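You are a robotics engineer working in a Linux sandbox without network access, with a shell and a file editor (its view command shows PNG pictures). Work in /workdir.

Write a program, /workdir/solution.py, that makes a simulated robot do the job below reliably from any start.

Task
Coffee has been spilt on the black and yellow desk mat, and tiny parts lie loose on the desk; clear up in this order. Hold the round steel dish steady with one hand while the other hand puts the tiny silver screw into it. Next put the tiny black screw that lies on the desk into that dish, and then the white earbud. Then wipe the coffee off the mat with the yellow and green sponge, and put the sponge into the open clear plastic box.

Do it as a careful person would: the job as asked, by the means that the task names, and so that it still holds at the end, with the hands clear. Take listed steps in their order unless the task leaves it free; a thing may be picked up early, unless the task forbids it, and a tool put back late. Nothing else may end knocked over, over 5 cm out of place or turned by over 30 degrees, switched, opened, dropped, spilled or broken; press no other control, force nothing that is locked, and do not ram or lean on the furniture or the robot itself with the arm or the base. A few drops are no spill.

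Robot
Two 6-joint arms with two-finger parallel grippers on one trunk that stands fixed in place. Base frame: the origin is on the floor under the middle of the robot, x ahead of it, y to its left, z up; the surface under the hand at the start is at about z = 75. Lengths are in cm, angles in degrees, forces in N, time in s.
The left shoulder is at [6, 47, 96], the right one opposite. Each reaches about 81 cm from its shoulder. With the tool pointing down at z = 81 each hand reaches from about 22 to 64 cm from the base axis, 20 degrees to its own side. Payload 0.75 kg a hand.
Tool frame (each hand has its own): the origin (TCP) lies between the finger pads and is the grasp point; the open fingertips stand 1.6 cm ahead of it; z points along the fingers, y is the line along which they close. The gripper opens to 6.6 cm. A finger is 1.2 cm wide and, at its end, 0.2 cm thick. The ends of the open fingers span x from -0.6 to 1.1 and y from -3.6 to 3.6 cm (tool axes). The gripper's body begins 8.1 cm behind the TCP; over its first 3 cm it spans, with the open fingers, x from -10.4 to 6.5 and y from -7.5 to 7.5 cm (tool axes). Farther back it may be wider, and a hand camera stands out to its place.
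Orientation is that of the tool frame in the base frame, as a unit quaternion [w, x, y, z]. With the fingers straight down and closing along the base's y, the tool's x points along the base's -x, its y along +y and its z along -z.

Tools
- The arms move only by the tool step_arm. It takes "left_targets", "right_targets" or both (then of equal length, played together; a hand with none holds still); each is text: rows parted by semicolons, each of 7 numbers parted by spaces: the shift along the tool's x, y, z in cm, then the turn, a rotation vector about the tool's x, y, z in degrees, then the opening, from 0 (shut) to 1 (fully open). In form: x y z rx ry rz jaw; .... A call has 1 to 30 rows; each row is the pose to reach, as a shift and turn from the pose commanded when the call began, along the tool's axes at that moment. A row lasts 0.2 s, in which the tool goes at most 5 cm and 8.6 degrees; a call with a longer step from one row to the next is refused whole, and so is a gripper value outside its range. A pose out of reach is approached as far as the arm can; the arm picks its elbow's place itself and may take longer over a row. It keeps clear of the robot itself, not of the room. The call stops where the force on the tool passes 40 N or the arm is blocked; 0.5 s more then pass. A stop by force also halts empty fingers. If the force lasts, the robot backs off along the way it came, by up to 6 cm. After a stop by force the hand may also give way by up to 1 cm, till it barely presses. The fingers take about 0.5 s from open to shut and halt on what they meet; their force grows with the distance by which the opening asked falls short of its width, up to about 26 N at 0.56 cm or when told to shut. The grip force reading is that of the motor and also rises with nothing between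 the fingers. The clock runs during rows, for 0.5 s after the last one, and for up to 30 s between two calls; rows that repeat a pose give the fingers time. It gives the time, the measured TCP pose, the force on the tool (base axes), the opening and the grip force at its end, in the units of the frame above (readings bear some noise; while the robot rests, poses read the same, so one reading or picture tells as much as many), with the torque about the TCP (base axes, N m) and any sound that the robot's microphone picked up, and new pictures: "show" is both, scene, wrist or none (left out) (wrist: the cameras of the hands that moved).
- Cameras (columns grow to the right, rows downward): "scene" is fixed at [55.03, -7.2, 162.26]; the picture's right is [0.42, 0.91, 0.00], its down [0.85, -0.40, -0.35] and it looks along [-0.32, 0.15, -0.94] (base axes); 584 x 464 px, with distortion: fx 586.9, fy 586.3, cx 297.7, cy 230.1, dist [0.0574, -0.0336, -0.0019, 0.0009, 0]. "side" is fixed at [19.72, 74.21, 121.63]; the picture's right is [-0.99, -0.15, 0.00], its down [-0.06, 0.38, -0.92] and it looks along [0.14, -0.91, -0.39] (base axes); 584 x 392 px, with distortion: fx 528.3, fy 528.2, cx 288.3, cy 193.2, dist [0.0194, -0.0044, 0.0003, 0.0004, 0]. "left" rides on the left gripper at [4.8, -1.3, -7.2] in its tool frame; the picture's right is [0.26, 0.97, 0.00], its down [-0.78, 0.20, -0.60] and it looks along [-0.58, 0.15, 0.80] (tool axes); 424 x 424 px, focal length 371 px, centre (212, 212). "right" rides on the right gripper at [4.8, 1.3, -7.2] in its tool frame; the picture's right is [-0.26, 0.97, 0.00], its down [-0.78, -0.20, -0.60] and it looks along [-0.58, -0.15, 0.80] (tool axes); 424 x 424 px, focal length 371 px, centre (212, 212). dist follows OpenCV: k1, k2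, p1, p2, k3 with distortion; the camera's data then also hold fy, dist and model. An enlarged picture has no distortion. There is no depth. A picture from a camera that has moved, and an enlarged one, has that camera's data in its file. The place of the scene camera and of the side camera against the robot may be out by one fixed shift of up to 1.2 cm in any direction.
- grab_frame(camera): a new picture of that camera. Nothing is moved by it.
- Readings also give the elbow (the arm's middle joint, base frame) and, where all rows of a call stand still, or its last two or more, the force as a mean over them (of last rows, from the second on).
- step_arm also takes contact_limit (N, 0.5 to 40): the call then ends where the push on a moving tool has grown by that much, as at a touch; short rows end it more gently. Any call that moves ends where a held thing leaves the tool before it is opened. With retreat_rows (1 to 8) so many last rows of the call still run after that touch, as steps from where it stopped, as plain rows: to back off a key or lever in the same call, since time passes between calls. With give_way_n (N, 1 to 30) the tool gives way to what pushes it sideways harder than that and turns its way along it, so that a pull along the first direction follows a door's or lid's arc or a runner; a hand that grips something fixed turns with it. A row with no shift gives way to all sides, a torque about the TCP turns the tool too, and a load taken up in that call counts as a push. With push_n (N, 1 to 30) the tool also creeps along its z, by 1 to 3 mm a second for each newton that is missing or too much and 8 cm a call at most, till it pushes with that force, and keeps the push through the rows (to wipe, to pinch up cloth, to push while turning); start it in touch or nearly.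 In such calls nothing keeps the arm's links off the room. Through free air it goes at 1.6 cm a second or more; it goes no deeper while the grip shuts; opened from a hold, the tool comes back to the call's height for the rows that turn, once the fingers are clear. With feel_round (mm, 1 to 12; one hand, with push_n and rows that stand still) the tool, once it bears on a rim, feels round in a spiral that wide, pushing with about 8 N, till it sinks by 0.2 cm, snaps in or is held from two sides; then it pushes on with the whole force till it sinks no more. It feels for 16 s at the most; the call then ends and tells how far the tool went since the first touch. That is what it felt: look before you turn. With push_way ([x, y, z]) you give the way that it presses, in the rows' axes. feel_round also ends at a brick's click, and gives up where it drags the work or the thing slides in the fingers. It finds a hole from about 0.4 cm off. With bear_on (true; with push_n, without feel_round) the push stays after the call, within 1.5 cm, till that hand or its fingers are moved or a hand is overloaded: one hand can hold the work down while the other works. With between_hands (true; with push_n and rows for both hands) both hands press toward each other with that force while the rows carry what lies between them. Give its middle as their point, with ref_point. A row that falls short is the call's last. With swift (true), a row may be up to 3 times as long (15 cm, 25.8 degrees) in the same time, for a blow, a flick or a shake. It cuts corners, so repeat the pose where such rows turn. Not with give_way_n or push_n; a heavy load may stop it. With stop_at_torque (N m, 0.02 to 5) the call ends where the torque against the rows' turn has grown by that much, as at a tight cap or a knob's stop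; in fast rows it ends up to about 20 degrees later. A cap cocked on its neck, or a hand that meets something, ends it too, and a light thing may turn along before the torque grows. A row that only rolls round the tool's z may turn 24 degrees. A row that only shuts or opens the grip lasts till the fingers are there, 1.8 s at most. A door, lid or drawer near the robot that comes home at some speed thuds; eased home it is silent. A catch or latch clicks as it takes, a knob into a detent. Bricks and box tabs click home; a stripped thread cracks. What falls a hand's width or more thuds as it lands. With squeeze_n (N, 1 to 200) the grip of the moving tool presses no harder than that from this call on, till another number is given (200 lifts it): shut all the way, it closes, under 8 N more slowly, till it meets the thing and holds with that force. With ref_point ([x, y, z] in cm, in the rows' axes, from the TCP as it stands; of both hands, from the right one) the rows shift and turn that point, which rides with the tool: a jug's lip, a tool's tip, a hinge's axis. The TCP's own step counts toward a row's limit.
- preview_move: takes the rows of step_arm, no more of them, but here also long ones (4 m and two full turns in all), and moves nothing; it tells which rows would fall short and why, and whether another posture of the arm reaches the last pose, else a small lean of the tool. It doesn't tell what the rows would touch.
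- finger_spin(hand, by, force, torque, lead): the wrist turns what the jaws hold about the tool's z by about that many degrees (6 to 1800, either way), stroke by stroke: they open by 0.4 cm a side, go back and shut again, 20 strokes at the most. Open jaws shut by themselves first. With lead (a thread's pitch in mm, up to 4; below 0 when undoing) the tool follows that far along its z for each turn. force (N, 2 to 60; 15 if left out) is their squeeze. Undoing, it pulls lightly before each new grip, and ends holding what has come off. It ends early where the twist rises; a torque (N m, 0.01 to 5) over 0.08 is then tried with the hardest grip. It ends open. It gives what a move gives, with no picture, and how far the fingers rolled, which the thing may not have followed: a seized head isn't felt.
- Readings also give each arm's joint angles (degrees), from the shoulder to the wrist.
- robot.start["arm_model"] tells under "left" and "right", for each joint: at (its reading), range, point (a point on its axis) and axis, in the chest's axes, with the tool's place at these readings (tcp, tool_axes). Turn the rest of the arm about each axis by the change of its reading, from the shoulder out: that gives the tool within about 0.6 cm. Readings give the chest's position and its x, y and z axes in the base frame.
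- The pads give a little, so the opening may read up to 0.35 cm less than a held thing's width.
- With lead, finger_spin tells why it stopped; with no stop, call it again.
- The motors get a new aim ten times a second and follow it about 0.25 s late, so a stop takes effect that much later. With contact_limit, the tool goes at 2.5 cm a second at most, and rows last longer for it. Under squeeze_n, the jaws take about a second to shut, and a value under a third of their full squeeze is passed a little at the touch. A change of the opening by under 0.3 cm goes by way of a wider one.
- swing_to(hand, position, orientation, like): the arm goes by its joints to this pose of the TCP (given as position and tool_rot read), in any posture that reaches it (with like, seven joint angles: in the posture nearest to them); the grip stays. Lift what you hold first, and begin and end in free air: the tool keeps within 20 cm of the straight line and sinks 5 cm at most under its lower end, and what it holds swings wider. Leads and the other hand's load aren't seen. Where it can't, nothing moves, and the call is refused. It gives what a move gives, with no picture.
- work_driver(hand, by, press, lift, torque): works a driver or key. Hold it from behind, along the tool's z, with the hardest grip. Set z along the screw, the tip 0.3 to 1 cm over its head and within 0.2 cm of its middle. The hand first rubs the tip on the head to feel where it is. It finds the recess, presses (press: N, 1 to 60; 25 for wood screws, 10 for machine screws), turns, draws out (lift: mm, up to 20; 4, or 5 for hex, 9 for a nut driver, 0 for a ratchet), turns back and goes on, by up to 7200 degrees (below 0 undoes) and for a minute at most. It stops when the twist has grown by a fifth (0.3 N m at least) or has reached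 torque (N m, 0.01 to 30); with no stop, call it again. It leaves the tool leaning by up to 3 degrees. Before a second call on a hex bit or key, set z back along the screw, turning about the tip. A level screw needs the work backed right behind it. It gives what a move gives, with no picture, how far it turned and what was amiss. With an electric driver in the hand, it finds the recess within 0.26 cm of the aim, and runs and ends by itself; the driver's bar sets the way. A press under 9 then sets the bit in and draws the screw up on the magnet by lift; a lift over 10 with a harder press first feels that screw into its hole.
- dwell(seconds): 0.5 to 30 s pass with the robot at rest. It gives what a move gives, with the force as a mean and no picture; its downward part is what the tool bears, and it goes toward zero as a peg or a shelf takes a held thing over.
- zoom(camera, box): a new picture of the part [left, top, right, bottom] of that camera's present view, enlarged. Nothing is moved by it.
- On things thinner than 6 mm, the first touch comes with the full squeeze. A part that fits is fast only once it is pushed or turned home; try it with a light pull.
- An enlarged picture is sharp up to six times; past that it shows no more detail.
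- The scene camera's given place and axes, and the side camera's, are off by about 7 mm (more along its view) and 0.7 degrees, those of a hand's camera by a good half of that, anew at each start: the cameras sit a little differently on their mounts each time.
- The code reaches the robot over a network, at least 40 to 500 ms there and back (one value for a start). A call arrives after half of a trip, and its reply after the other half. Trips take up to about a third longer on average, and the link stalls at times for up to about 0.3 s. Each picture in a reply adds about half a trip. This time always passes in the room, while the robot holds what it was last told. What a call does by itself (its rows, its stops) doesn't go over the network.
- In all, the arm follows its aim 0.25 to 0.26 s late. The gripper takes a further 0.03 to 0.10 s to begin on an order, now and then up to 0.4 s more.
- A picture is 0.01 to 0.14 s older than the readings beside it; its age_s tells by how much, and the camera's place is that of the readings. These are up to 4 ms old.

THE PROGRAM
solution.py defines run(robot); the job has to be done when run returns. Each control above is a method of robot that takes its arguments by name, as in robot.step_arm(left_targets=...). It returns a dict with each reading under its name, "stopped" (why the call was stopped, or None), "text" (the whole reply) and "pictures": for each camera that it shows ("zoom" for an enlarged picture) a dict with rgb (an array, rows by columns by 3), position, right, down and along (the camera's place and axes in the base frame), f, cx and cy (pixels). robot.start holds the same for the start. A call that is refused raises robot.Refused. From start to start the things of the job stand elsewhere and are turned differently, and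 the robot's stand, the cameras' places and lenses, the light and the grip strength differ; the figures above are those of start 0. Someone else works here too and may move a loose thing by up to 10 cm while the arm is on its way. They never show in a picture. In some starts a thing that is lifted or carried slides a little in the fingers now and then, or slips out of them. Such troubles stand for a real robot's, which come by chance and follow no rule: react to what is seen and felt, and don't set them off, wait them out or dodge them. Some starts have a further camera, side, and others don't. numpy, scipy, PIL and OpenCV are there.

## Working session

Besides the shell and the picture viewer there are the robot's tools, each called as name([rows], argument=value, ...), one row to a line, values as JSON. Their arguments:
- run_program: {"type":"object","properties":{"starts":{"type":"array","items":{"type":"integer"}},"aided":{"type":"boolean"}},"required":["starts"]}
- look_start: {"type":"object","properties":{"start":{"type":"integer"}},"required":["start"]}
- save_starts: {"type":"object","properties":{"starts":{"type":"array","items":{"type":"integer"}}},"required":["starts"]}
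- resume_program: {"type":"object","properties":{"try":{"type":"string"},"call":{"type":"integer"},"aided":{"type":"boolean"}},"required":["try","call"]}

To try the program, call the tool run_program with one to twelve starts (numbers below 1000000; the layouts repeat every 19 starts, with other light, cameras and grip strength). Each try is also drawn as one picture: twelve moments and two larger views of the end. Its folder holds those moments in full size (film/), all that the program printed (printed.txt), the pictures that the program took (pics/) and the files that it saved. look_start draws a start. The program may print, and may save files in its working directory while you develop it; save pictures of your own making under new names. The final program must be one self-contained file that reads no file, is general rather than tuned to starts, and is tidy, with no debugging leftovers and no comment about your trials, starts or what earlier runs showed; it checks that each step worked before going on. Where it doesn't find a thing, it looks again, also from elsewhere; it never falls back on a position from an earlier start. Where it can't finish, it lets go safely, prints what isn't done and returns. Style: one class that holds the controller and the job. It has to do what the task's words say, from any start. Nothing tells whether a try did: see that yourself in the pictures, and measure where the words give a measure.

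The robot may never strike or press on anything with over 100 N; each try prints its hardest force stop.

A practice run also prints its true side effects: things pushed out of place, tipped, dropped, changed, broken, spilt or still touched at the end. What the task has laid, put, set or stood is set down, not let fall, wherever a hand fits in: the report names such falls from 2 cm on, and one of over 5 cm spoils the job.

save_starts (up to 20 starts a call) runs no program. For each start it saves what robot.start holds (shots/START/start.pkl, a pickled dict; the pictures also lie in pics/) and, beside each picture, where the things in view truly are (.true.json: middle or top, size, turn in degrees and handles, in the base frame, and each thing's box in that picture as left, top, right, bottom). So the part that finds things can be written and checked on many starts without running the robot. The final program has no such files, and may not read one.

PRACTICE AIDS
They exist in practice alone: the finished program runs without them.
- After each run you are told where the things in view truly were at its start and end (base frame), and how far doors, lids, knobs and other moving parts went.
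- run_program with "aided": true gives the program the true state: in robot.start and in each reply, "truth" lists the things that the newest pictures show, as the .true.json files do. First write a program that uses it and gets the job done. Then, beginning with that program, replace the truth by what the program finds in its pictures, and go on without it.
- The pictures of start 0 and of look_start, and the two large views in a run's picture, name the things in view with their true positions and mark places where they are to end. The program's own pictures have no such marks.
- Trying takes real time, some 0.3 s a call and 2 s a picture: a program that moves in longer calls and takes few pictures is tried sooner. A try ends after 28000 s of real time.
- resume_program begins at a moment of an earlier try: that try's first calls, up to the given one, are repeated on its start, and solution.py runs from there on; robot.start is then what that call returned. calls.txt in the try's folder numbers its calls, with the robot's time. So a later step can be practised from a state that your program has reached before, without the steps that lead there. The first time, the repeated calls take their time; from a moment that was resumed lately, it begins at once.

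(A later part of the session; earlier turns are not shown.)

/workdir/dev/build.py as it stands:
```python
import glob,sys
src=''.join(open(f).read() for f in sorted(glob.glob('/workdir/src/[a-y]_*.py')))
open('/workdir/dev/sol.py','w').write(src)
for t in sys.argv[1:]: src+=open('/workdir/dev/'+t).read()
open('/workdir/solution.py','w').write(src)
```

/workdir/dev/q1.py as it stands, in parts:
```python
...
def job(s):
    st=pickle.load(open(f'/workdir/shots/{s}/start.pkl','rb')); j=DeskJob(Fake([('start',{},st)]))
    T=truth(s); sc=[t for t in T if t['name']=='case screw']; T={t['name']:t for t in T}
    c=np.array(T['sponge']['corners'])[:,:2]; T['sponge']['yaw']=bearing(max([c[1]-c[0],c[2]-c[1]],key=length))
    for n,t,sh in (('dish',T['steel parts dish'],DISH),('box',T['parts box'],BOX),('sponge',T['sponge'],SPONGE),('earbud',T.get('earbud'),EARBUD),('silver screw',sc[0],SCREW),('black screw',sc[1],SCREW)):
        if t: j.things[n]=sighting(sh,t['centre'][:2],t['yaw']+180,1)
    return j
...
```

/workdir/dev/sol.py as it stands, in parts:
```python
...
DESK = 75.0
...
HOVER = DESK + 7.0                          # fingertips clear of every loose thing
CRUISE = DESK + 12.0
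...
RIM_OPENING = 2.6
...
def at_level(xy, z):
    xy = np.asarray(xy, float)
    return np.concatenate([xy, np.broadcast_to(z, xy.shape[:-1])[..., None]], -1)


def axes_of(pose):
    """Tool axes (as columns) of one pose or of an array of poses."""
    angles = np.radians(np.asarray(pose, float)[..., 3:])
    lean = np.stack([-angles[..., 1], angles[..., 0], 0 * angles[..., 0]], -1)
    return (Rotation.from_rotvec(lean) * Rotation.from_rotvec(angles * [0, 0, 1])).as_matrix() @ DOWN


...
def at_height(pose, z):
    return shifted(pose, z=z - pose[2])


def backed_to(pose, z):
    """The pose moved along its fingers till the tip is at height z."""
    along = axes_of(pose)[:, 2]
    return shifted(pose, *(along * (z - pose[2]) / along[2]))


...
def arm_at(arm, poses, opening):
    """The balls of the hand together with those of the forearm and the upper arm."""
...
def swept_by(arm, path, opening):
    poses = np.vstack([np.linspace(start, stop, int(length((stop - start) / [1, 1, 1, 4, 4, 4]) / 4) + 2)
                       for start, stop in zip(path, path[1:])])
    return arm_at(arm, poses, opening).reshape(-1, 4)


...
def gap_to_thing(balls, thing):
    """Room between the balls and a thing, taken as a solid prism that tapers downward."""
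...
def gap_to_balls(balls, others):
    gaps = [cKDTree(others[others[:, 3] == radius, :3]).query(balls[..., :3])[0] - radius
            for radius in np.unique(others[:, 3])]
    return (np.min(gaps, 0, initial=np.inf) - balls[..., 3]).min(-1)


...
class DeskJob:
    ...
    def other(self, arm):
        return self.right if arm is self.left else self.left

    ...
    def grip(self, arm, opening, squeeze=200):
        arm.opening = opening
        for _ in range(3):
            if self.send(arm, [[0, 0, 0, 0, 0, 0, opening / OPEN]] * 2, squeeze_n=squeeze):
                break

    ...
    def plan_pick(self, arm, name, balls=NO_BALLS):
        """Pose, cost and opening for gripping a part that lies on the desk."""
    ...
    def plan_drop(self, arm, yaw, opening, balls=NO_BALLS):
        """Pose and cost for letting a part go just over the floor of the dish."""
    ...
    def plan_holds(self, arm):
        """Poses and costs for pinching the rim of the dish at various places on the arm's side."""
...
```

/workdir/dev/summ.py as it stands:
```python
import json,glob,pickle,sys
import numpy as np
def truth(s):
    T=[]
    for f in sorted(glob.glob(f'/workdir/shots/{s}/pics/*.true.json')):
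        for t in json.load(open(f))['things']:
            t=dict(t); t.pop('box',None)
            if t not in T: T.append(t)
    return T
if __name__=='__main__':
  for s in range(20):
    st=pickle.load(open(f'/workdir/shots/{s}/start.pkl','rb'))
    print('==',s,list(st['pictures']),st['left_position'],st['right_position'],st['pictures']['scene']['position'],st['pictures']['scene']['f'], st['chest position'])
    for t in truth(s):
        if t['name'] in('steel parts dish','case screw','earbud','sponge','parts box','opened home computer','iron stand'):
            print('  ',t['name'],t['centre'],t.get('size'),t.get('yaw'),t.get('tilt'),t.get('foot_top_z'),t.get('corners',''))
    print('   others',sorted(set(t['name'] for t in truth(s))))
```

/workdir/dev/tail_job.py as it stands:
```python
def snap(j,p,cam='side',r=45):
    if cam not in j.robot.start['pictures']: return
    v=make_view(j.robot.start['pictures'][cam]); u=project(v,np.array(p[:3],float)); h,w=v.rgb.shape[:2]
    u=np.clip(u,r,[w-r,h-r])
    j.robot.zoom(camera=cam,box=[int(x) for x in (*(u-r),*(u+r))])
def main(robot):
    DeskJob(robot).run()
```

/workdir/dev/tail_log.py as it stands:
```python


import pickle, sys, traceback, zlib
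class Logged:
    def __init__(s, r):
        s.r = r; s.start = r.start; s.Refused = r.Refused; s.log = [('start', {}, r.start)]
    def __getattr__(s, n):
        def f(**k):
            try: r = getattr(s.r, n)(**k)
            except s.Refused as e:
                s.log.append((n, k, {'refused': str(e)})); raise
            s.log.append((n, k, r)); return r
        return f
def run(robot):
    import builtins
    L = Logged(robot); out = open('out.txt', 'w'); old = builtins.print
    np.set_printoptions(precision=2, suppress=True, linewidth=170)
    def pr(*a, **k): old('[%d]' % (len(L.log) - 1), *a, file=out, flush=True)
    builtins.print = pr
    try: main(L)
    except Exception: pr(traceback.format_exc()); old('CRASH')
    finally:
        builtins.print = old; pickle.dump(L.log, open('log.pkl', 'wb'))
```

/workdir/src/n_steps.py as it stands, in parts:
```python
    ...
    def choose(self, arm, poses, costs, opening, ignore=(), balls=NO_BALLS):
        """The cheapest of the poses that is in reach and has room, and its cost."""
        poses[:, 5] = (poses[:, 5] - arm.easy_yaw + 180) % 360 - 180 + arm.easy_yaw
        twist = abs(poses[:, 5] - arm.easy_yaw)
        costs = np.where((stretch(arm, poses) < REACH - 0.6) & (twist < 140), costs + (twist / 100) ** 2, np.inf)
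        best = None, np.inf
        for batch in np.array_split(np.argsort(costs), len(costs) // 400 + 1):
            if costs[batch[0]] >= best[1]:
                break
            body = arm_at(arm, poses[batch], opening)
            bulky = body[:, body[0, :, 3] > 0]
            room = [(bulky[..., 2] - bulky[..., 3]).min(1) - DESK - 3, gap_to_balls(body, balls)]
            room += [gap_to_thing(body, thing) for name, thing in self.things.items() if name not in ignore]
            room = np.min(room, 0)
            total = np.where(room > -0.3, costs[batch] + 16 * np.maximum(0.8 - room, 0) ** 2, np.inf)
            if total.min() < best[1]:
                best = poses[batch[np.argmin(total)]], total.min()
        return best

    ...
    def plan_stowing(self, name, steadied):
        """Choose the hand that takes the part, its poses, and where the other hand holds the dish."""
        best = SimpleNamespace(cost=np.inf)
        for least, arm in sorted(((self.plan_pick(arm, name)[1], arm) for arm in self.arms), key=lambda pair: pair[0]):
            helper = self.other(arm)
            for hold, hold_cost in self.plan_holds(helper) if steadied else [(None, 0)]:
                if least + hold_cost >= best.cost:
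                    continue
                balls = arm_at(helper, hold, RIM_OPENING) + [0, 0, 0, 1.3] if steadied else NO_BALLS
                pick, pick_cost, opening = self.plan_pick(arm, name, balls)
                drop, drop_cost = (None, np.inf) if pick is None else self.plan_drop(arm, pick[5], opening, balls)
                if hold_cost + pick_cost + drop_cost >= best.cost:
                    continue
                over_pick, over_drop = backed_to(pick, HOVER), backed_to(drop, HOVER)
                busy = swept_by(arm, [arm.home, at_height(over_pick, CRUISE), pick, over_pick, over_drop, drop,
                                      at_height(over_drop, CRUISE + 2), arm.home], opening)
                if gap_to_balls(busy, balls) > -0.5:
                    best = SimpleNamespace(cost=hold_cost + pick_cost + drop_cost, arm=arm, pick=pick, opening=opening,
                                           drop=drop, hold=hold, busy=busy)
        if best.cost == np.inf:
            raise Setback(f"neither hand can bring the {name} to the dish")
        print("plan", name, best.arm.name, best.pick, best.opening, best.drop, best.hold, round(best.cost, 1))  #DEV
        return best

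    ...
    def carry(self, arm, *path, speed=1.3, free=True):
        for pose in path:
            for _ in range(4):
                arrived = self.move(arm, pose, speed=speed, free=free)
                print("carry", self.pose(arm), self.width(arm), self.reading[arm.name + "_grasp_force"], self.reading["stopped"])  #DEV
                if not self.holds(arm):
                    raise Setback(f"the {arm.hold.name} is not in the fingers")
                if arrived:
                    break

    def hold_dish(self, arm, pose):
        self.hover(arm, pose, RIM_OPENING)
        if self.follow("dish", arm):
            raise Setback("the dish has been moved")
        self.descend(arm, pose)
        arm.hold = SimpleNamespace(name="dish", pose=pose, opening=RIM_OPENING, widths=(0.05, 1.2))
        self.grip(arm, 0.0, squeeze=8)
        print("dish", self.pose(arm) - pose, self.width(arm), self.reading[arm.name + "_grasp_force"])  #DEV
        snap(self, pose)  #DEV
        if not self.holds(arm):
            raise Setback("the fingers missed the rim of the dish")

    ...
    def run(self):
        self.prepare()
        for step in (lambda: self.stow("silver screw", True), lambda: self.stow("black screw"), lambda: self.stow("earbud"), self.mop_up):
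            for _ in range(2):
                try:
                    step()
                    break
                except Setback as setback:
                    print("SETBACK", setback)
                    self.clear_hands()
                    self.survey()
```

View /workdir/runs/011_start0/film.png

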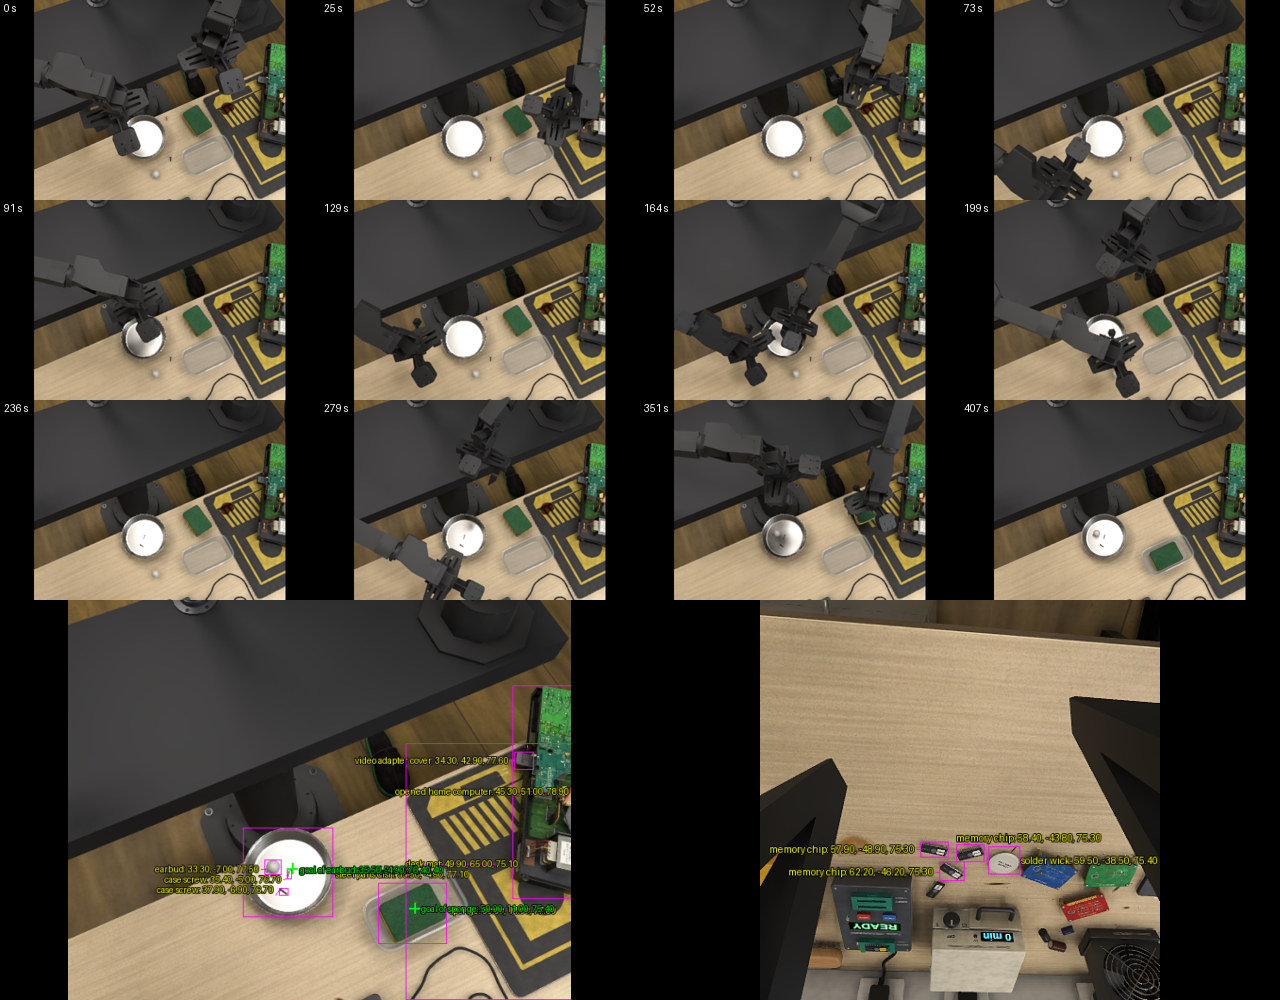

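```bash
cd /workdir; python3 - <<'E'
p='src/n_steps.py'; s=open(p).read()
s=s.replace("(twist < 140)","(twist < 125)")
s=s.replace("""            room = [(bulky[..., 2] - bulky[..., 3]).min(1) - DESK - 3, gap_to_balls(body, balls)]
            room += [gap_to_thing(body, thing) for name, thing in self.things.items() if name not in ignore]
            room = np.min(room, 0)
            total = np.where(room > -0.3, costs[batch] + 16 * np.maximum(0.8 - room, 0) ** 2, np.inf)
""","""            hard = np.minimum((bulky[..., 2] - bulky[..., 3]).min(1) - DESK - 3, gap_to_balls(body, balls))
            room = np.min([hard, *(gap_to_thing(body, thing) for name, thing in self.things.items() if name not in ignore)], 0)
            total = np.where((hard > -0.3) & (room > -1), costs[batch] + 16 * np.maximum(0.8 - room, 0) ** 2, np.inf)
""")
s=s.replace("self.grip(arm, 0.0, squeeze=8)","self.grip(arm, 0.0, squeeze=6)")
s=s.replace("for _ in range(2):\n                try:","for _ in range(4):\n                try:")
open(p,'w').write(s)
E
cd dev; python3 build.py tail_log.py tail_job.py; time python3 q1.py
```

```text
0  | l pr[-9. -6.] sk0 y-10 o2.0 r0.7 dl29 a-90 | r pr[-9. 15.] sk30 y5 o2.0 r0.7 dl0 a140 | r pr[-3.  3.] sk68 y40 o4.4 r1.1 dl0 a139 4s
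1  | l pr[-9.  0.] sk0 y-65 o2.0 r1.8 dl40 a-90 | l pr[0. 0.] sk0 y-78 o2.0 r2.1 dl41 a-135 | r pr[0. 0.] sk85 y40 o4.4 r4.0 dl0 a129 3s
2  | l pr[0. 0.] sk0 y-114 o2.0 r1.4 dl29 a-90 | l pr[-10.   7.] sk15 y-107 o2.0 r0.7 dl7 a-138 | r pr[0. 0.] sk24 y60 o4.4 r1.6 dl0 a149 4s
3  | l pr[0. 0.] sk-15 y-45 o2.0 r0.7 dl29 a-90 | l pr[-9.  2.] sk0 y-38 o2.0 r0.7 dl0 a-148 | r pr[0. 0.] sk-21 y40 o4.4 r2.3 dl0 a158 3s
4  | l pr[-11.  -6.] sk0 y11 o2.0 r0.7 dl28 a-90 | r pr[-9. -3.] sk0 y43 o2.0 r2.4 dl0 a73 | r pr[0. 0.] sk-19 y40 o4.4 r8.2 dl0 a149 5s
5  | l pr[0. 0.] sk0 y31 o2.0 r1.6 dl35 a-90 | l pr[-8. -1.] sk-15 y9 o2.0 r0.7 dl25 a-154 | r pr[0. 0.] sk18 y40 o4.4 r3.9 dl0 a139 3s
6  | l pr[0. 0.] sk0 y-133 o2.0 r1.8 dl29 a-90 | r pr[-11.  -0.] sk0 y46 o2.0 r2.4 dl0 a75 | r pr[0. 0.] sk-45 y60 o4.4 r1.8 dl0 a139 4s
7  | l pr[0. 0.] sk0 y-45 o2.0 r0.7 dl30 a-60 | r pr[-5. -3.] sk0 y81 o2.0 r3.3 dl0 a105 | r pr[0. 0.] sk11 y40 o4.4 r6.6 dl0 a149 3s
8  | l pr[-3. -3.] sk0 y-51 o2.0 r2.9 dl29 a-90 | l pr[-20. -11.] sk15 y-16 o2.0 r0.6 dl7 a-150 | r pr[0. 0.] sk-77 y40 o4.4 r2.9 dl0 a149 4s
9  | l pr[0. 4.] sk15 y-91 o2.0 r0.7 dl30 a-60 | l pr[1. 8.] sk-15 y-98 o2.0 r0.7 dl7 a-150 | r pr[0. 0.] sk-45 y40 o4.4 r2.6 dl0 a149 3s
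10  | neither hand can bring the silver screw to the dish | l pr[-12.   1.] sk0 y-5 o2.0 r0.8 dl14 a-111 | r pr[0. 0.] sk-41 y40 o4.4 r2.7 dl0 a149 6s
11  | l pr[ 4. -1.] sk0 y-98 o2.0 r0.9 dl31 a-90 | l pr[ -3. -12.] sk15 y5 o1.3 r0.5 dl7 a-150 | r pr[0. 0.] sk-66 y40 o4.4 r3.1 dl0 a148 3s
12  | l pr[-6. -0.] sk0 y-40 o2.0 r0.7 dl29 a-90 | l pr[0. 0.] sk0 y-11 o2.0 r1.6 dl7 a-114 | r pr[0. 0.] sk-20 y40 o4.4 r4.9 dl10 a115 3s
13  | l pr[0. 0.] sk0 y-121 o2.0 r1.2 dl29 a-90 | l pr[0. 0.] sk0 y-4 o2.0 r2.0 dl7 a-150 | r pr[0. 0.] sk-25 y40 o4.4 r9.9 dl0 a149 3s
14  | l pr[-4.  1.] sk0 y-18 o2.0 r1.7 dl35 a-90 | l pr[0. 0.] sk0 y-9 o2.0 r1.7 dl20 a-94 | r pr[0. 0.] sk-66 y40 o4.4 r3.6 dl0 a149 5s
15  | l pr[24. -7.] sk15 y-158 o1.3 r0.3 dl28 a-90 | l pr[-14. -15.] sk-15 y-31 o2.0 r0.7 dl7 a-114 | r pr[0. 0.] sk68 y40 o4.4 r12.4 dl10 a115 4s
16  | l pr[0. 0.] sk0 y-83 o2.0 r4.2 dl29 a-90 | l pr[-3.  2.] sk0 y-33 o2.0 r0.9 dl7 a-141 | r pr[0. 0.] sk37 y40 o4.4 r4.6 dl0 a149 3s
17  | l pr[-28.  -6.] sk15 y-22 o2.0 r0.9 dl35 a-90 | r pr[-10.  -6.] sk0 y76 o2.0 r0.7 dl0 a108 | r pr[0. 0.] sk-52 y40 o4.4 r12.9 dl0 a149 4s
18  | l pr[5. 6.] sk0 y-43 o2.0 r0.7 dl29 a-90 | l pr[-11.  -7.] sk-15 y13 o2.0 r0.8 dl7 a-150 | r pr[0. 0.] sk81 y40 o4.4 r4.2 dl0 a149 4s
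real	1m13.709s
user	1m10.812s
sys	0m2.444s
```

```bash
cd /workdir/dev; cat > q3.py <<'E'
from q1 import *
j=job(10); print({n:(t.place,t.yaw) for n,t in j.things.items()})
for arm in j.arms:
    print(arm.name,j.plan_pick(arm,'silver screw'))
    helper=j.other(arm)
    for hold,c in j.plan_holds(helper):
        balls = arm_at(helper, hold, RIM_OPENING) + [0, 0, 0, 1.3]
        pick,pc,op=j.plan_pick(arm,'silver screw',balls)
        print(hold,c,pick,pc,op, None if pick is None else j.plan_drop(arm,pick[5],op,balls))
E
python3 q3.py; python3 - <<'E'
import cv2,glob
im=cv2.imread(glob.glob('/workdir/shots/10/pics/*left.png')[0]); im2=cv2.imread(glob.glob('/workdir/shots/10/pics/*scene.png')[0])
import numpy as np
cv2.imwrite('/workdir/view/a.png',np.hstack([cv2.resize(im,(464,464)),im2]))
E
```

```text
{'dish': (array([41., -4.]), 90.0), 'box': (array([50., 11.]), 90.0), 'sponge': (array([36.2, 13.1]), 280.9338167857558), 'earbud': (array([ 43.2, -19.1]), 81.0), 'silver screw': (array([35.2,  6.9]), 150.0), 'black screw': (array([42.9,  8.7]), 355.0)}
left (array([ 34.88,   7.14,  75.12,   4.  , -12.  , -75.  ]), np.float64(10.18094514102232), 2.0)
[ 41.   -10.91  78.06   0.   -20.     0.  ] 0.20250000000000007 [ 34.88   7.14  75.12   4.   -12.   -75.  ] 10.18094514102232 2.0 (array([ 41.  ,  -4.  ,  77.27,  -7.  ,  28.  , -45.  ]), np.float64(2.149936012870076))
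[ 37.55  -9.98  78.06 -10.   -17.32 -30.  ] 1.0624999999999998 [ 34.8    7.14  75.49  20.   -12.   -75.  ] 14.119751975458021 2.0 (array([ 41.  ,  -4.  ,  77.38,  14.  ,  28.  , -75.  ]), np.float64(1.6763651534347652))
[ 44.45  -9.98  78.06  10.   -17.32  30.  ] 0.5225000000000001 [ 34.88   7.14  75.12   4.   -12.   -75.  ] 10.18094514102232 2.0 (array([  41.  ,   -4.  ,   77.25,   -7.  ,   28.  , -105.  ]), np.float64(1.7378433197919856))
[ 35.02  -7.45  78.06 -17.32 -10.   120.  ] 1.4285254037844388 [ 34.8    7.14  75.49  20.   -12.   -75.  ] 14.119751975458021 2.0 (array([ 39.16,  -2.16,  77.25,   7.  ,  28.  , -75.  ]), np.float64(3.1672563357716554))
right (array([ 34.9 ,   7.14,  75.17,   0.  , -12.  , -75.  ]), np.float64(11.765948186084206), 2.0)
[41.    2.91 78.06  0.   20.    0.  ] 0.20250000000000007 None inf 1.3 None
[ 37.55   1.98  78.06 -10.    17.32  30.  ] 1.0624999999999998 None inf 1.3 None
[  35.02   -0.55   78.06  -17.32   10.   -120.  ] 1.4285254037844388 None inf 1.3 None
```

```bash
cd /workdir/dev; cat >> q3.py <<'E'
        if pick is not None:
            drop=j.plan_drop(arm,pick[5],op,balls)[0]
            over_pick, over_drop = backed_to(pick, HOVER), backed_to(drop, HOVER)
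            path=[arm.home, at_height(over_pick, CRUISE), pick, over_pick, over_drop, drop, at_height(over_drop, CRUISE + 2), arm.home]
            print('   gaps',np.array([gap_to_balls(swept_by(arm,path[i:i+2],op),balls) for i in range(7)]))
E
python3 q3.py | grep gaps
```

```text
   gaps [ 2.16 -1.91 -2.06 -2.06  0.58  0.58  3.15]
   gaps [ 1.75 -1.16 -1.17 -1.17  1.29  1.29  3.53]
   gaps [ 2.87 -0.46 -0.73 -0.73  0.78  0.78  3.14]
   gaps [ 2.88 -0.51 -0.07  0.5   0.51  0.51  2.27]
```

```bash
cd /workdir; python3 - <<'E'
p='src/n_steps.py'; s=open(p).read()
s=s.replace("""            hard = np.minimum((bulky[..., 2] - bulky[..., 3]).min(1) - DESK - 3, gap_to_balls(body, balls))
""","""            backed = bulky - 7 * at_level(axes_of(poses[batch])[:, None, :, 2], 0)
            hard = np.min([(bulky[..., 2] - bulky[..., 3]).min(1) - DESK - 3, gap_to_balls(body, balls),
                           gap_to_balls(backed, balls)], 0)
""")
s=s.replace("if gap_to_balls(busy, balls) > -0.5:","if gap_to_balls(busy, balls) > -0.8:")
open(p,'w').write(s)
E
cd dev; python3 build.py tail_log.py tail_job.py; time python3 q1.py | cut -c1-60
```

```text
0  | l pr[-9. -6.] sk0 y-10 o2.0 r0.7 dl29 a-90 | r pr[-9. 1
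1  | l pr[-9.  0.] sk0 y-65 o2.0 r1.8 dl40 a-90 | l pr[0. 0.
2  | l pr[0. 0.] sk0 y-114 o2.0 r1.4 dl29 a-90 | l pr[-10.  
3  | l pr[0. 0.] sk-15 y-45 o2.0 r0.7 dl29 a-90 | l pr[-9.  
4  | l pr[-11.  -6.] sk0 y11 o2.0 r0.7 dl28 a-90 | r pr[-9. 
5  | l pr[0. 0.] sk0 y31 o2.0 r1.6 dl35 a-90 | l pr[-8. -1.]
6  | l pr[0. 0.] sk0 y-133 o2.0 r1.8 dl29 a-90 | r pr[-11.  
7  | l pr[0. 0.] sk0 y-45 o2.0 r0.7 dl30 a-60 | r pr[-5. -3.
8  | l pr[-3. -3.] sk0 y-51 o2.0 r2.9 dl29 a-90 | l pr[-20. 
9  | l pr[0. 4.] sk15 y-91 o2.0 r0.7 dl30 a-60 | l pr[1. 8.]
10  | l pr[12.  3.] sk-45 y-75 o2.0 r0.3 dl29 a-60 | l pr[-1
11  | l pr[ 4. -1.] sk0 y-98 o2.0 r0.9 dl31 a-90 | l pr[ -3.
12  | l pr[-6. -0.] sk0 y-40 o2.0 r0.7 dl29 a-90 | l pr[0. 0
13  | l pr[0. 0.] sk0 y-121 o2.0 r1.2 dl29 a-90 | l pr[0. 0.
14  | l pr[-4.  1.] sk0 y-18 o2.0 r1.7 dl35 a-90 | l pr[0. 0
15  | l pr[24. -7.] sk15 y-158 o1.3 r0.3 dl28 a-90 | l pr[-1
16  | l pr[0. 0.] sk0 y-83 o2.0 r4.2 dl29 a-90 | l pr[-3.  2
17  | l pr[-28.  -6.] sk15 y-22 o2.0 r0.9 dl35 a-90 | r pr[-
18  | l pr[5. 6.] sk0 y-43 o2.0 r0.7 dl29 a-90 | l pr[-11.  
real	1m19.564s
user	1m16.272s
sys	0m2.391s
```

run_program(starts=[1,2,4,7,10,15,17,18], aided=true)

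```text
start 1: the program ran to its end; ended at 441 s after 203 calls; force stops 0; side effects: none; picture: runs/012_start1/film.png
truly, at the start (base frame, cm): steel parts dish middle [45.0, -12.1, 77.1], turned -92.0 degrees; case screw middle [41.7, -1.5, 75.3], turned 115.0 degrees; parts dish top [45.0, -12.1, 76.4], turned -92.0 degrees; case screw middle [44.4, 8.4, 75.3], turned -78.0 degrees; earbud middle [38.0, -25.0, 76.1], turned -45.0 degrees; sponge middle [43.8, 15.7, 76.6]; screw tub top [55.0, 11.0, 75.4], turned -90.0 degrees; parts box middle [55.0, 11.0, 78.0], turned -90.0 degrees; video adapter cover middle [39.3, 42.9, 77.6], turned -37.0 degrees; soldering iron middle [67.2, -7.8, 78.8], turned -90.0 degrees; circuit board middle [65.6, -23.2, 76.0], turned -86.0 degrees; iron stand middle [67.2, -8.3, 77.3], turned -90.0 degrees; circuit board middle [65.6, -32.2, 76.0], turned -114.0 degrees; opened home computer middle [50.3, 51.0, 78.9], turned -37.0 degrees
truly, at the end (base frame, cm): steel parts dish middle [45.8, -11.7, 77.1], turned -99.0 degrees; case screw middle [44.7, -11.6, 76.7], turned 140.0 degrees; parts dish top [45.8, -11.7, 76.4], turned -99.0 degrees; case screw middle [44.8, -13.8, 76.7], turned -10.0 degrees; earbud middle [47.6, -10.1, 77.5], turned -45.0 degrees; sponge middle [46.9, 24.2, 76.9]; screw tub top [55.0, 11.0, 75.4], turned -90.0 degrees; video adapter cover middle [39.3, 42.9, 77.6], turned -37.0 degrees; opened home computer middle [50.3, 51.0, 78.9], turned -37.0 degrees; desk mat middle [54.9, 65.0, 75.1], turned -90.0 degrees; memory chip middle [62.9, -48.9, 75.3], turned -102.0 degrees; memory chip middle [63.4, -43.8, 75.3], turned -66.0 degrees
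truly, parts that move: soldering station switch turns from 0 (shut) to 44 (open) degrees: -0 at the start, -0 to -0 on the way, -0 at the end; temperature dial turns from 0 (shut) to 270 (open) degrees: 0 at the start, 0 to 0 on the way, 0 at the end; right key slides from 0 (shut) to 4 (open) mm: -0 at the start, -0 to -0 on the way, -0 at the end; down key slides from 0 (shut) to 4 (open) mm: -0 at the start, -0 to -0 on the way, -0 at the end; left key slides from 0 (shut) to 4 (open) mm: -0 at the start, -0 to -0 on the way, -0 at the end; second ctrl key slides from 0 (shut) to 4 (open) mm: -0 at the start, -0 to -0 on the way, -0 at the end

start 2: the program ran to its end; ended at 398 s after 185 calls; force stops 0; side effects: none; picture: runs/012_start2/film.png
truly, at the start (base frame, cm): steel parts dish middle [41.0, -4.0, 77.1], turned -90.0 degrees; case screw middle [31.7, 4.6, 75.3], turned -114.0 degrees; parts dish top [41.0, -4.0, 76.4], turned -90.0 degrees; case screw middle [38.4, 5.6, 75.3], turned -122.0 degrees; earbud middle [37.6, -14.8, 76.1], turned 36.0 degrees; sponge middle [39.2, 13.9, 76.6]; screw tub top [50.0, 11.0, 75.4], turned -90.0 degrees; parts box middle [50.0, 11.0, 78.0], turned -90.0 degrees; video adapter cover middle [34.3, 42.9, 77.6], turned -37.0 degrees; soldering iron middle [62.2, -7.8, 78.8], turned -90.0 degrees; opened home computer middle [45.3, 51.0, 78.9], turned -37.0 degrees
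truly, at the end (base frame, cm): steel parts dish middle [41.1, -3.8, 77.1], turned -90.0 degrees; case screw middle [41.3, -4.3, 76.7], turned -52.0 degrees; parts dish top [41.1, -3.8, 76.4], turned -90.0 degrees; case screw middle [41.1, -4.4, 77.0], turned -85.0 degrees; earbud middle [39.1, -6.1, 77.5], turned 37.0 degrees; sponge middle [50.2, 10.6, 77.0]; screw tub top [50.0, 11.0, 75.4], turned -90.0 degrees; video adapter cover middle [34.3, 42.9, 77.6], turned -37.0 degrees; opened home computer middle [45.3, 51.0, 78.9], turned -37.0 degrees; desk mat middle [49.9, 65.0, 75.1], turned -90.0 degrees; memory chip middle [57.9, -48.9, 75.3], turned -102.0 degrees; memory chip middle [58.4, -43.8, 75.3], turned -66.0 degrees; solder wick middle [59.4, -38.6, 75.4], turned -115.0 degrees; memory chip middle [62.2, -46.2, 75.3], turned -128.0 degrees; circuit board middle [60.6, -32.2, 76.0], turned -114.0 degrees
truly, parts that move: soldering station switch turns from 0 (shut) to 44 (open) degrees: -0 at the start, -0 to -0 on the way, -0 at the end; right key slides from 0 (shut) to 4 (open) mm: -0 at the start, -0 to -0 on the way, -0 at the end; down key slides from 0 (shut) to 4 (open) mm: -0 at the start, -0 to -0 on the way, -0 at the end; temperature dial turns from 0 (shut) to 270 (open) degrees: 0 at the start, 0 to 0 on the way, 0 at the end; left key slides from 0 (shut) to 4 (open) mm: -0 at the start, -0 to -0 on the way, -0 at the end; fan rotor turns from 0 (shut) to 360 (open) degrees: 0 at the start, 0 to 0 on the way, 0 at the end; end key slides from 0 (shut) to 4 (open) mm: -0 at the start, -0 to -0 on the way, -0 at the end; up key slides from 0 (shut) to 4 (open) mm: -0 at the start, -0 to -0 on the way, -0 at the end

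start 4: the program ran to its end; ended at 441 s after 193 calls; force stops 0; side effects: none; picture: runs/012_start4/film.png
truly, at the start (base frame, cm): steel parts dish middle [41.0, -4.0, 77.1], turned -90.0 degrees; case screw middle [31.3, -4.7, 75.3], turned -169.0 degrees; parts dish top [41.0, -4.0, 76.4], turned -90.0 degrees; case screw middle [32.7, 6.2, 75.3], turned -137.0 degrees; earbud middle [53.4, -20.7, 76.1], turned -121.0 degrees; sponge middle [38.1, 13.4, 76.6]; screw tub top [50.0, 11.0, 75.4], turned -90.0 degrees; parts box middle [50.0, 11.0, 78.0], turned -90.0 degrees; video adapter cover middle [34.3, 42.9, 77.6], turned -37.0 degrees; soldering iron middle [62.2, -7.8, 78.8], turned -90.0 degrees
truly, at the end (base frame, cm): steel parts dish middle [41.2, -3.8, 77.1], turned -93.0 degrees; case screw middle [40.5, -4.4, 76.7], turned -116.0 degrees; parts dish top [41.2, -3.8, 76.4], turned -93.0 degrees; case screw middle [40.2, -2.2, 76.7], turned -140.0 degrees; earbud middle [42.5, -2.3, 77.5], turned -122.0 degrees; sponge middle [49.8, 10.2, 77.0]; screw tub top [49.8, 11.0, 75.4], turned -90.0 degrees; video adapter cover middle [34.3, 42.9, 77.6], turned -37.0 degrees; opened home computer middle [45.3, 51.0, 78.9], turned -37.0 degrees; desk mat middle [49.9, 65.0, 75.1], turned -90.0 degrees; memory chip middle [57.9, -48.9, 75.3], turned -102.0 degrees; memory chip middle [58.4, -43.8, 75.3], turned -66.0 degrees; solder wick middle [59.4, -38.6, 75.4], turned -115.0 degrees; memory chip middle [62.2, -46.2, 75.3], turned -128.0 degrees
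truly, parts that move: soldering station switch turns from 0 (shut) to 44 (open) degrees: -0 at the start, -0 to -0 on the way, -0 at the end; right key slides from 0 (shut) to 4 (open) mm: -0 at the start, -0 to -0 on the way, -0 at the end; down key slides from 0 (shut) to 4 (open) mm: -0 at the start, -0 to -0 on the way, -0 at the end; temperature dial turns from 0 (shut) to 270 (open) degrees: 0 at the start, 0 to 0 on the way, 0 at the end; left key slides from 0 (shut) to 4 (open) mm: -0 at the start, -0 to -0 on the way, -0 at the end; fume fan switch turns from 0 (shut) to 44 (open) degrees: -0 at the start, -0 to -0 on the way, -0 at the end; fan rotor turns from 0 (shut) to 360 (open) degrees: 0 at the start, 0 to 0 on the way, 0 at the end

start 7: the program ran to its end; ended at 416 s after 185 calls; force stops 0; side effects: sponge is still touched; picture: runs/012_start7/film.png
truly, at the start (base frame, cm): steel parts dish middle [43.9, -9.6, 77.1], turned -146.0 degrees; case screw middle [38.4, 7.6, 75.3], turned -45.0 degrees; parts dish top [43.9, -9.6, 76.4], turned -146.0 degrees; case screw middle [34.7, 5.3, 75.3], turned 81.0 degrees; earbud middle [34.9, -25.6, 76.1], turned -151.0 degrees; sponge middle [35.1, 14.2, 76.6]; screw tub top [50.0, 11.0, 75.4], turned -90.0 degrees; parts box middle [50.0, 11.0, 78.0], turned -90.0 degrees; soldering iron middle [62.2, -7.8, 78.8], turned -90.0 degrees; video adapter cover middle [34.3, 42.9, 77.6], turned -37.0 degrees; iron stand middle [62.2, -8.2, 77.3], turned -90.0 degrees; circuit board middle [60.6, -23.2, 76.0], turned -86.0 degrees; soldering station switch middle [68.7, 4.6, 82.0], turned to -0.0 degrees (shut 0.0, open 44.0); circuit board middle [60.6, -32.2, 76.0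], turned -114.0 degrees; temperature dial middle [68.8, 6.6, 78.1], turned to 0.0 degrees (shut 0.0, open 270.0); opened home computer middle [45.3, 51.0, 78.9], turned -37.0 degrees
truly, at the end (base frame, cm): steel parts dish middle [44.1, -9.3, 77.1], turned -149.0 degrees; case screw middle [44.2, -9.7, 76.7], turned -10.0 degrees; parts dish top [44.1, -9.3, 76.4], turned -149.0 degrees; case screw middle [44.1, -6.6, 76.7], turned 49.0 degrees; earbud middle [42.0, -11.6, 77.5], turned -151.0 degrees; sponge middle [50.3, 10.6, 83.5]; screw tub top [50.1, 10.8, 75.4], turned -92.0 degrees; parts box middle [50.1, 10.8, 78.0], turned -92.0 degrees; soldering station switch middle [68.7, 4.6, 82.0], turned to -0.0 degrees (shut 0.0, open 44.0); temperature dial middle [68.8, 6.6, 78.1], turned to 0.0 degrees (shut 0.0, open 270.0); soldering iron middle [62.2, -7.8, 78.8], turned -90.0 degrees; iron cord middle [69.7, 15.1, 75.5]; iron stand middle [62.2, -8.2, 77.3], turned -90.0 degrees; soldering station middle [76.0, 8.8, 79.9], turned -90.0 degrees; brass wool pot middle [73.0, -2.5, 76.7], turned -90.0 degrees; circuit board middle [60.6, -23.2, 76.0], turned -86.0 degrees
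truly, parts that move: soldering station switch turns from 0 (shut) to 44 (open) degrees: -0 at the start, -0 to -0 on the way, -0 at the end; temperature dial turns from 0 (shut) to 270 (open) degrees: 0 at the start, 0 to 0 on the way, 0 at the end; right key slides from 0 (shut) to 4 (open) mm: -0 at the start, -0 to -0 on the way, -0 at the end; down key slides from 0 (shut) to 4 (open) mm: -0 at the start, -0 to -0 on the way, -0 at the end; left key slides from 0 (shut) to 4 (open) mm: -0 at the start, -0 to -0 on the way, -0 at the end; fume fan switch turns from 0 (shut) to 44 (open) degrees: -0 at the start, -0 to -0 on the way, -0 at the end

start 10: the program ran to its end; ended at 1268 s after 629 calls; force stops 0; side effects: none; picture: runs/012_start10/film.png
truly, at the start (base frame, cm): steel parts dish middle [41.0, -4.0, 77.1], turned -90.0 degrees; case screw middle [35.2, 6.9, 75.3], turned -30.0 degrees; parts dish top [41.0, -4.0, 76.4], turned -90.0 degrees; case screw middle [42.9, 8.7, 75.3], turned 175.0 degrees; earbud middle [43.2, -19.1, 76.1], turned -99.0 degrees; sponge middle [36.2, 13.1, 76.6]; screw tub top [50.0, 11.0, 75.4], turned -90.0 degrees; parts box middle [50.0, 11.0, 78.0], turned -90.0 degrees; soldering iron middle [62.2, -7.8, 78.8], turned -90.0 degrees; iron stand middle [62.2, -8.3, 77.3], turned -90.0 degrees; video adapter cover middle [34.3, 42.9, 77.6], turned -37.0 degrees; circuit board middle [60.6, -23.2, 76.0], turned -86.0 degrees; soldering station switch middle [68.7, 4.6, 82.0], turned to -0.0 degrees (shut 0.0, open 44.0); temperature dial middle [68.8, 6.6, 78.1], turned to 0.0 degrees (shut 0.0, open 270.0); circuit board middle [60.6, -32.2, 76.0], turned -114.0 degrees
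truly, at the end (base frame, cm): steel parts dish middle [41.1, -4.1, 77.1], turned -91.0 degrees; case screw middle [41.7, -4.2, 76.6], turned 11.0 degrees; parts dish top [41.1, -4.1, 76.4], turned -91.0 degrees; case screw middle [40.1, -4.2, 76.7], turned 130.0 degrees; earbud middle [41.2, -7.1, 77.5], turned 88.0 degrees; sponge middle [42.8, 13.4, 78.3]; screw tub top [50.0, 11.0, 75.4], turned -90.0 degrees; video adapter cover middle [34.3, 42.9, 77.6], turned -37.0 degrees; opened home computer middle [45.3, 51.0, 78.9], turned -37.0 degrees; desk mat middle [49.9, 65.0, 75.1], turned -90.0 degrees; memory chip middle [57.9, -48.9, 75.3], turned -102.0 degrees; memory chip middle [58.4, -43.8, 75.3], turned -66.0 degrees; solder wick middle [59.4, -38.6, 75.4], turned -115.0 degrees; memory chip middle [62.2, -46.2, 75.3], turned -128.0 degrees; circuit board middle [60.6, -32.2, 76.0], turned -114.0 degrees
truly, parts that move: soldering station switch turns from 0 (shut) to 44 (open) degrees: -0 at the start, -0 to -0 on the way, -0 at the end; temperature dial turns from 0 (shut) to 270 (open) degrees: 0 at the start, 0 to 0 on the way, 0 at the end; right key slides from 0 (shut) to 4 (open) mm: -0 at the start, -0 to -0 on the way, -0 at the end; down key slides from 0 (shut) to 4 (open) mm: -0 at the start, -0 to -0 on the way, -0 at the end; left key slides from 0 (shut) to 4 (open) mm: -0 at the start, -0 to -0 on the way, -0 at the end; fn key slides from 0 (shut) to 4 (open) mm: -0 at the start, -0 to -0 on the way, -0 at the end; fume fan switch turns from 0 (shut) to 44 (open) degrees: -0 at the start, -0 to -0 on the way, -0 at the end; enter key slides from 0 (shut) to 4 (open) mm: -0 at the start, -0 to -0 on the way, -0 at the end

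start 15: the program ran to its end; ended at 451 s after 185 calls; force stops 0; side effects: none; picture: runs/012_start15/film.png
truly, at the start (base frame, cm): steel parts dish middle [46.0, 1.0, 77.1], turned -90.0 degrees; case screw middle [41.7, 11.7, 75.3], turned -173.0 degrees; parts dish top [46.0, 1.0, 76.4], turned -90.0 degrees; case screw middle [44.6, 11.1, 75.3], turned 164.0 degrees; earbud middle [45.6, -24.4, 76.1], turned -28.0 degrees; sponge middle [41.9, 18.4, 76.6]; screw tub top [55.0, 16.0, 75.4], turned -90.0 degrees; video adapter cover middle [39.3, 47.9, 77.6], turned -37.0 degrees; opened home computer middle [50.3, 56.0, 78.9], turned -37.0 degrees; parts box middle [55.0, 16.0, 78.0], turned -90.0 degrees; right key middle [78.7, 37.5, 77.6], slid to -0.0 (shut 0.0, open 0.4); down key middle [78.8, 39.4, 77.6], slid to -0.0 (shut 0.0, open 0.4); iron cord middle [74.7, 20.1, 75.5]; left key middle [78.9, 41.3, 77.6], slid to -0.0 (shut 0.0, open 0.4); soldering station switch middle [73.7, 9.6, 82.0], turned to -0.0 degrees (shut 0.0, open 44.0); second ctrl key middle [79.0, 43.6, 77.6], slid to -0.0 (shut 0.0, open 0.4)
truly, at the end (base frame, cm): steel parts dish middle [46.4, 1.3, 77.1], turned -93.0 degrees; case screw middle [45.2, 0.8, 76.7], turned -151.0 degrees; parts dish top [46.4, 1.3, 76.4], turned -93.0 degrees; case screw middle [43.3, 3.1, 76.7], turned 159.0 degrees; earbud middle [45.9, -1.7, 77.5], turned -3.0 degrees; sponge middle [54.9, 16.1, 77.0]; screw tub top [54.8, 16.0, 75.4], turned -90.0 degrees; video adapter cover middle [39.3, 47.9, 77.6], turned -37.0 degrees; opened home computer middle [50.3, 56.0, 78.9], turned -37.0 degrees; desk mat middle [54.9, 70.0, 75.1], turned -90.0 degrees
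truly, parts that move: right key slides from 0 (shut) to 4 (open) mm: -0 at the start, -0 to -0 on the way, -0 at the end; down key slides from 0 (shut) to 4 (open) mm: -0 at the start, -0 to -0 on the way, -0 at the end; left key slides from 0 (shut) to 4 (open) mm: -0 at the start, -0 to -0 on the way, -0 at the end; soldering station switch turns from 0 (shut) to 44 (open) degrees: -0 at the start, -0 to -0 on the way, -0 at the end; second ctrl key slides from 0 (shut) to 4 (open) mm: -0 at the start, -0 to -0 on the way, -0 at the end; temperature dial turns from 0 (shut) to 270 (open) degrees: 0 at the start, 0 to 0 on the way, 0 at the end; eraser drawer slides from 0 (shut) to 100 (open) mm: 0 at the start, 0 to 0 on the way, 0 at the end

start 17: the program ran to its end; ended at 459 s after 234 calls; force stops 3, the hardest at 40 N; side effects: none; picture: runs/012_start17/film.png
truly, at the start (base frame, cm): steel parts dish middle [46.0, -9.0, 77.1], turned -90.0 degrees; case screw middle [36.3, -9.9, 75.3], turned 143.0 degrees; parts dish top [46.0, -9.0, 76.4], turned -90.0 degrees; case screw middle [43.8, 1.9, 75.3], turned 76.0 degrees; earbud middle [49.2, -35.2, 76.1], turned -88.0 degrees; sponge middle [43.2, 8.1, 76.6]; screw tub top [55.0, 6.0, 75.4], turned -90.0 degrees; parts box middle [55.0, 6.0, 78.0], turned -90.0 degrees; opened home computer middle [50.3, 46.0, 78.9], turned -37.0 degrees
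truly, at the end (base frame, cm): steel parts dish middle [46.7, -8.3, 77.1], turned -99.0 degrees; case screw middle [45.5, -8.7, 76.7], turned 145.0 degrees; parts dish top [46.7, -8.3, 76.4], turned -99.0 degrees; case screw middle [49.2, -10.3, 76.7], turned 51.0 degrees; earbud middle [44.8, -10.6, 77.5], turned -89.0 degrees; sponge middle [56.8, 3.6, 77.0]; screw tub top [56.8, 4.3, 75.4], turned -90.0 degrees; opened home computer middle [50.3, 46.0, 78.9], turned -37.0 degrees; desk mat middle [54.9, 60.0, 75.1], turned -90.0 degrees; memory chip middle [62.9, -53.9, 75.3], turned -102.0 degrees; memory chip middle [63.4, -48.8, 75.3], turned -66.0 degrees
truly, parts that move: right key slides from 0 (shut) to 4 (open) mm: -0 at the start, -0 to -0 on the way, -0 at the end; down key slides from 0 (shut) to 4 (open) mm: -0 at the start, -0 to -0 on the way, -0 at the end; left key slides from 0 (shut) to 4 (open) mm: -0 at the start, -0 to -0 on the way, -0 at the end; second ctrl key slides from 0 (shut) to 4 (open) mm: -0 at the start, -0 to -0 on the way, -0 at the end; end key slides from 0 (shut) to 4 (open) mm: -0 at the start, -0 to -0 on the way, -0 at the end; soldering station switch turns from 0 (shut) to 44 (open) degrees: -0 at the start, -0 to -0 on the way, -0 at the end; temperature dial turns from 0 (shut) to 270 (open) degrees: 0 at the start, 0 to 0 on the way, 0 at the end
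solution.py:1231: RuntimeWarning: Mean of empty slice.
  aid = self.plan_watch(helper, (box.place + self.coffee.mean(0)) / 2, swept_by(arm, stops, OPEN))
  ret = um.true_divide(

start 18: the program ran to its end; ended at 441 s after 209 calls; force stops 0; side effects: none; picture: runs/012_start18/film.png
truly, at the start (base frame, cm): steel parts dish middle [41.0, -4.0, 77.1], turned -90.0 degrees; case screw middle [33.2, 5.5, 75.3], turned -43.0 degrees; parts dish top [41.0, -4.0, 76.4], turned -90.0 degrees; case screw middle [43.1, 7.8, 75.3], turned 28.0 degrees; earbud middle [33.2, -16.2, 76.1], turned 139.0 degrees; sponge middle [34.8, 13.7, 76.6]; screw tub top [50.0, 11.0, 75.4], turned -90.0 degrees; video adapter cover middle [34.3, 42.9, 77.6], turned -37.0 degrees; parts box middle [50.0, 11.0, 78.0], turned -90.0 degrees; soldering iron middle [62.2, -7.8, 78.8], turned -90.0 degrees; opened home computer middle [45.3, 51.0, 78.9], turned -37.0 degrees; iron stand middle [62.2, -8.2, 77.3], turned -90.0 degrees; circuit board middle [60.6, -23.2, 76.0], turned -86.0 degrees; circuit board middle [60.6, -32.2, 76.0], turned -114.0 degrees; soldering station switch middle [68.7, 4.6, 82.0], turned to -0.0 degrees (shut 0.0, open 44.0); circuit board middle [68.4, -24.6, 76.0], turned -59.0 degrees
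truly, at the end (base frame, cm): steel parts dish middle [40.8, -3.9, 77.1], turned -87.0 degrees; case screw middle [41.4, -4.1, 76.7], turned -42.0 degrees; parts dish top [40.8, -3.9, 76.4], turned -87.0 degrees; case screw middle [39.2, -1.7, 76.6], turned -23.0 degrees; earbud middle [38.9, -5.9, 77.5], turned 138.0 degrees; sponge middle [50.0, 11.3, 77.0]; screw tub top [49.9, 11.0, 75.4], turned -90.0 degrees; video adapter cover middle [34.3, 42.9, 77.6], turned -37.0 degrees; opened home computer middle [45.3, 51.0, 78.9], turned -37.0 degrees; desk mat middle [49.9, 65.0, 75.1], turned -90.0 degrees; memory chip middle [57.9, -48.9, 75.3], turned -102.0 degrees; memory chip middle [58.4, -43.8, 75.3], turned -66.0 degrees; solder wick middle [59.5, -38.5, 75.4], turned -115.0 degrees; memory chip middle [62.2, -46.2, 75.3], turned -128.0 degrees
truly, parts that move: soldering station switch turns from 0 (shut) to 44 (open) degrees: -0 at the start, -0 to -0 on the way, -0 at the end; right key slides from 0 (shut) to 4 (open) mm: -0 at the start, -0 to -0 on the way, -0 at the end; down key slides from 0 (shut) to 4 (open) mm: -0 at the start, -0 to -0 on the way, -0 at the end; temperature dial turns from 0 (shut) to 270 (open) degrees: 0 at the start, 0 to 0 on the way, 0 at the end; left key slides from 0 (shut) to 4 (open) mm: -0 at the start, -0 to -0 on the way, -0 at the end; computer select key slides from 0 (shut) to 4 (open) mm: -0 at the start, -0 to -0 on the way, -0 at the end
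```

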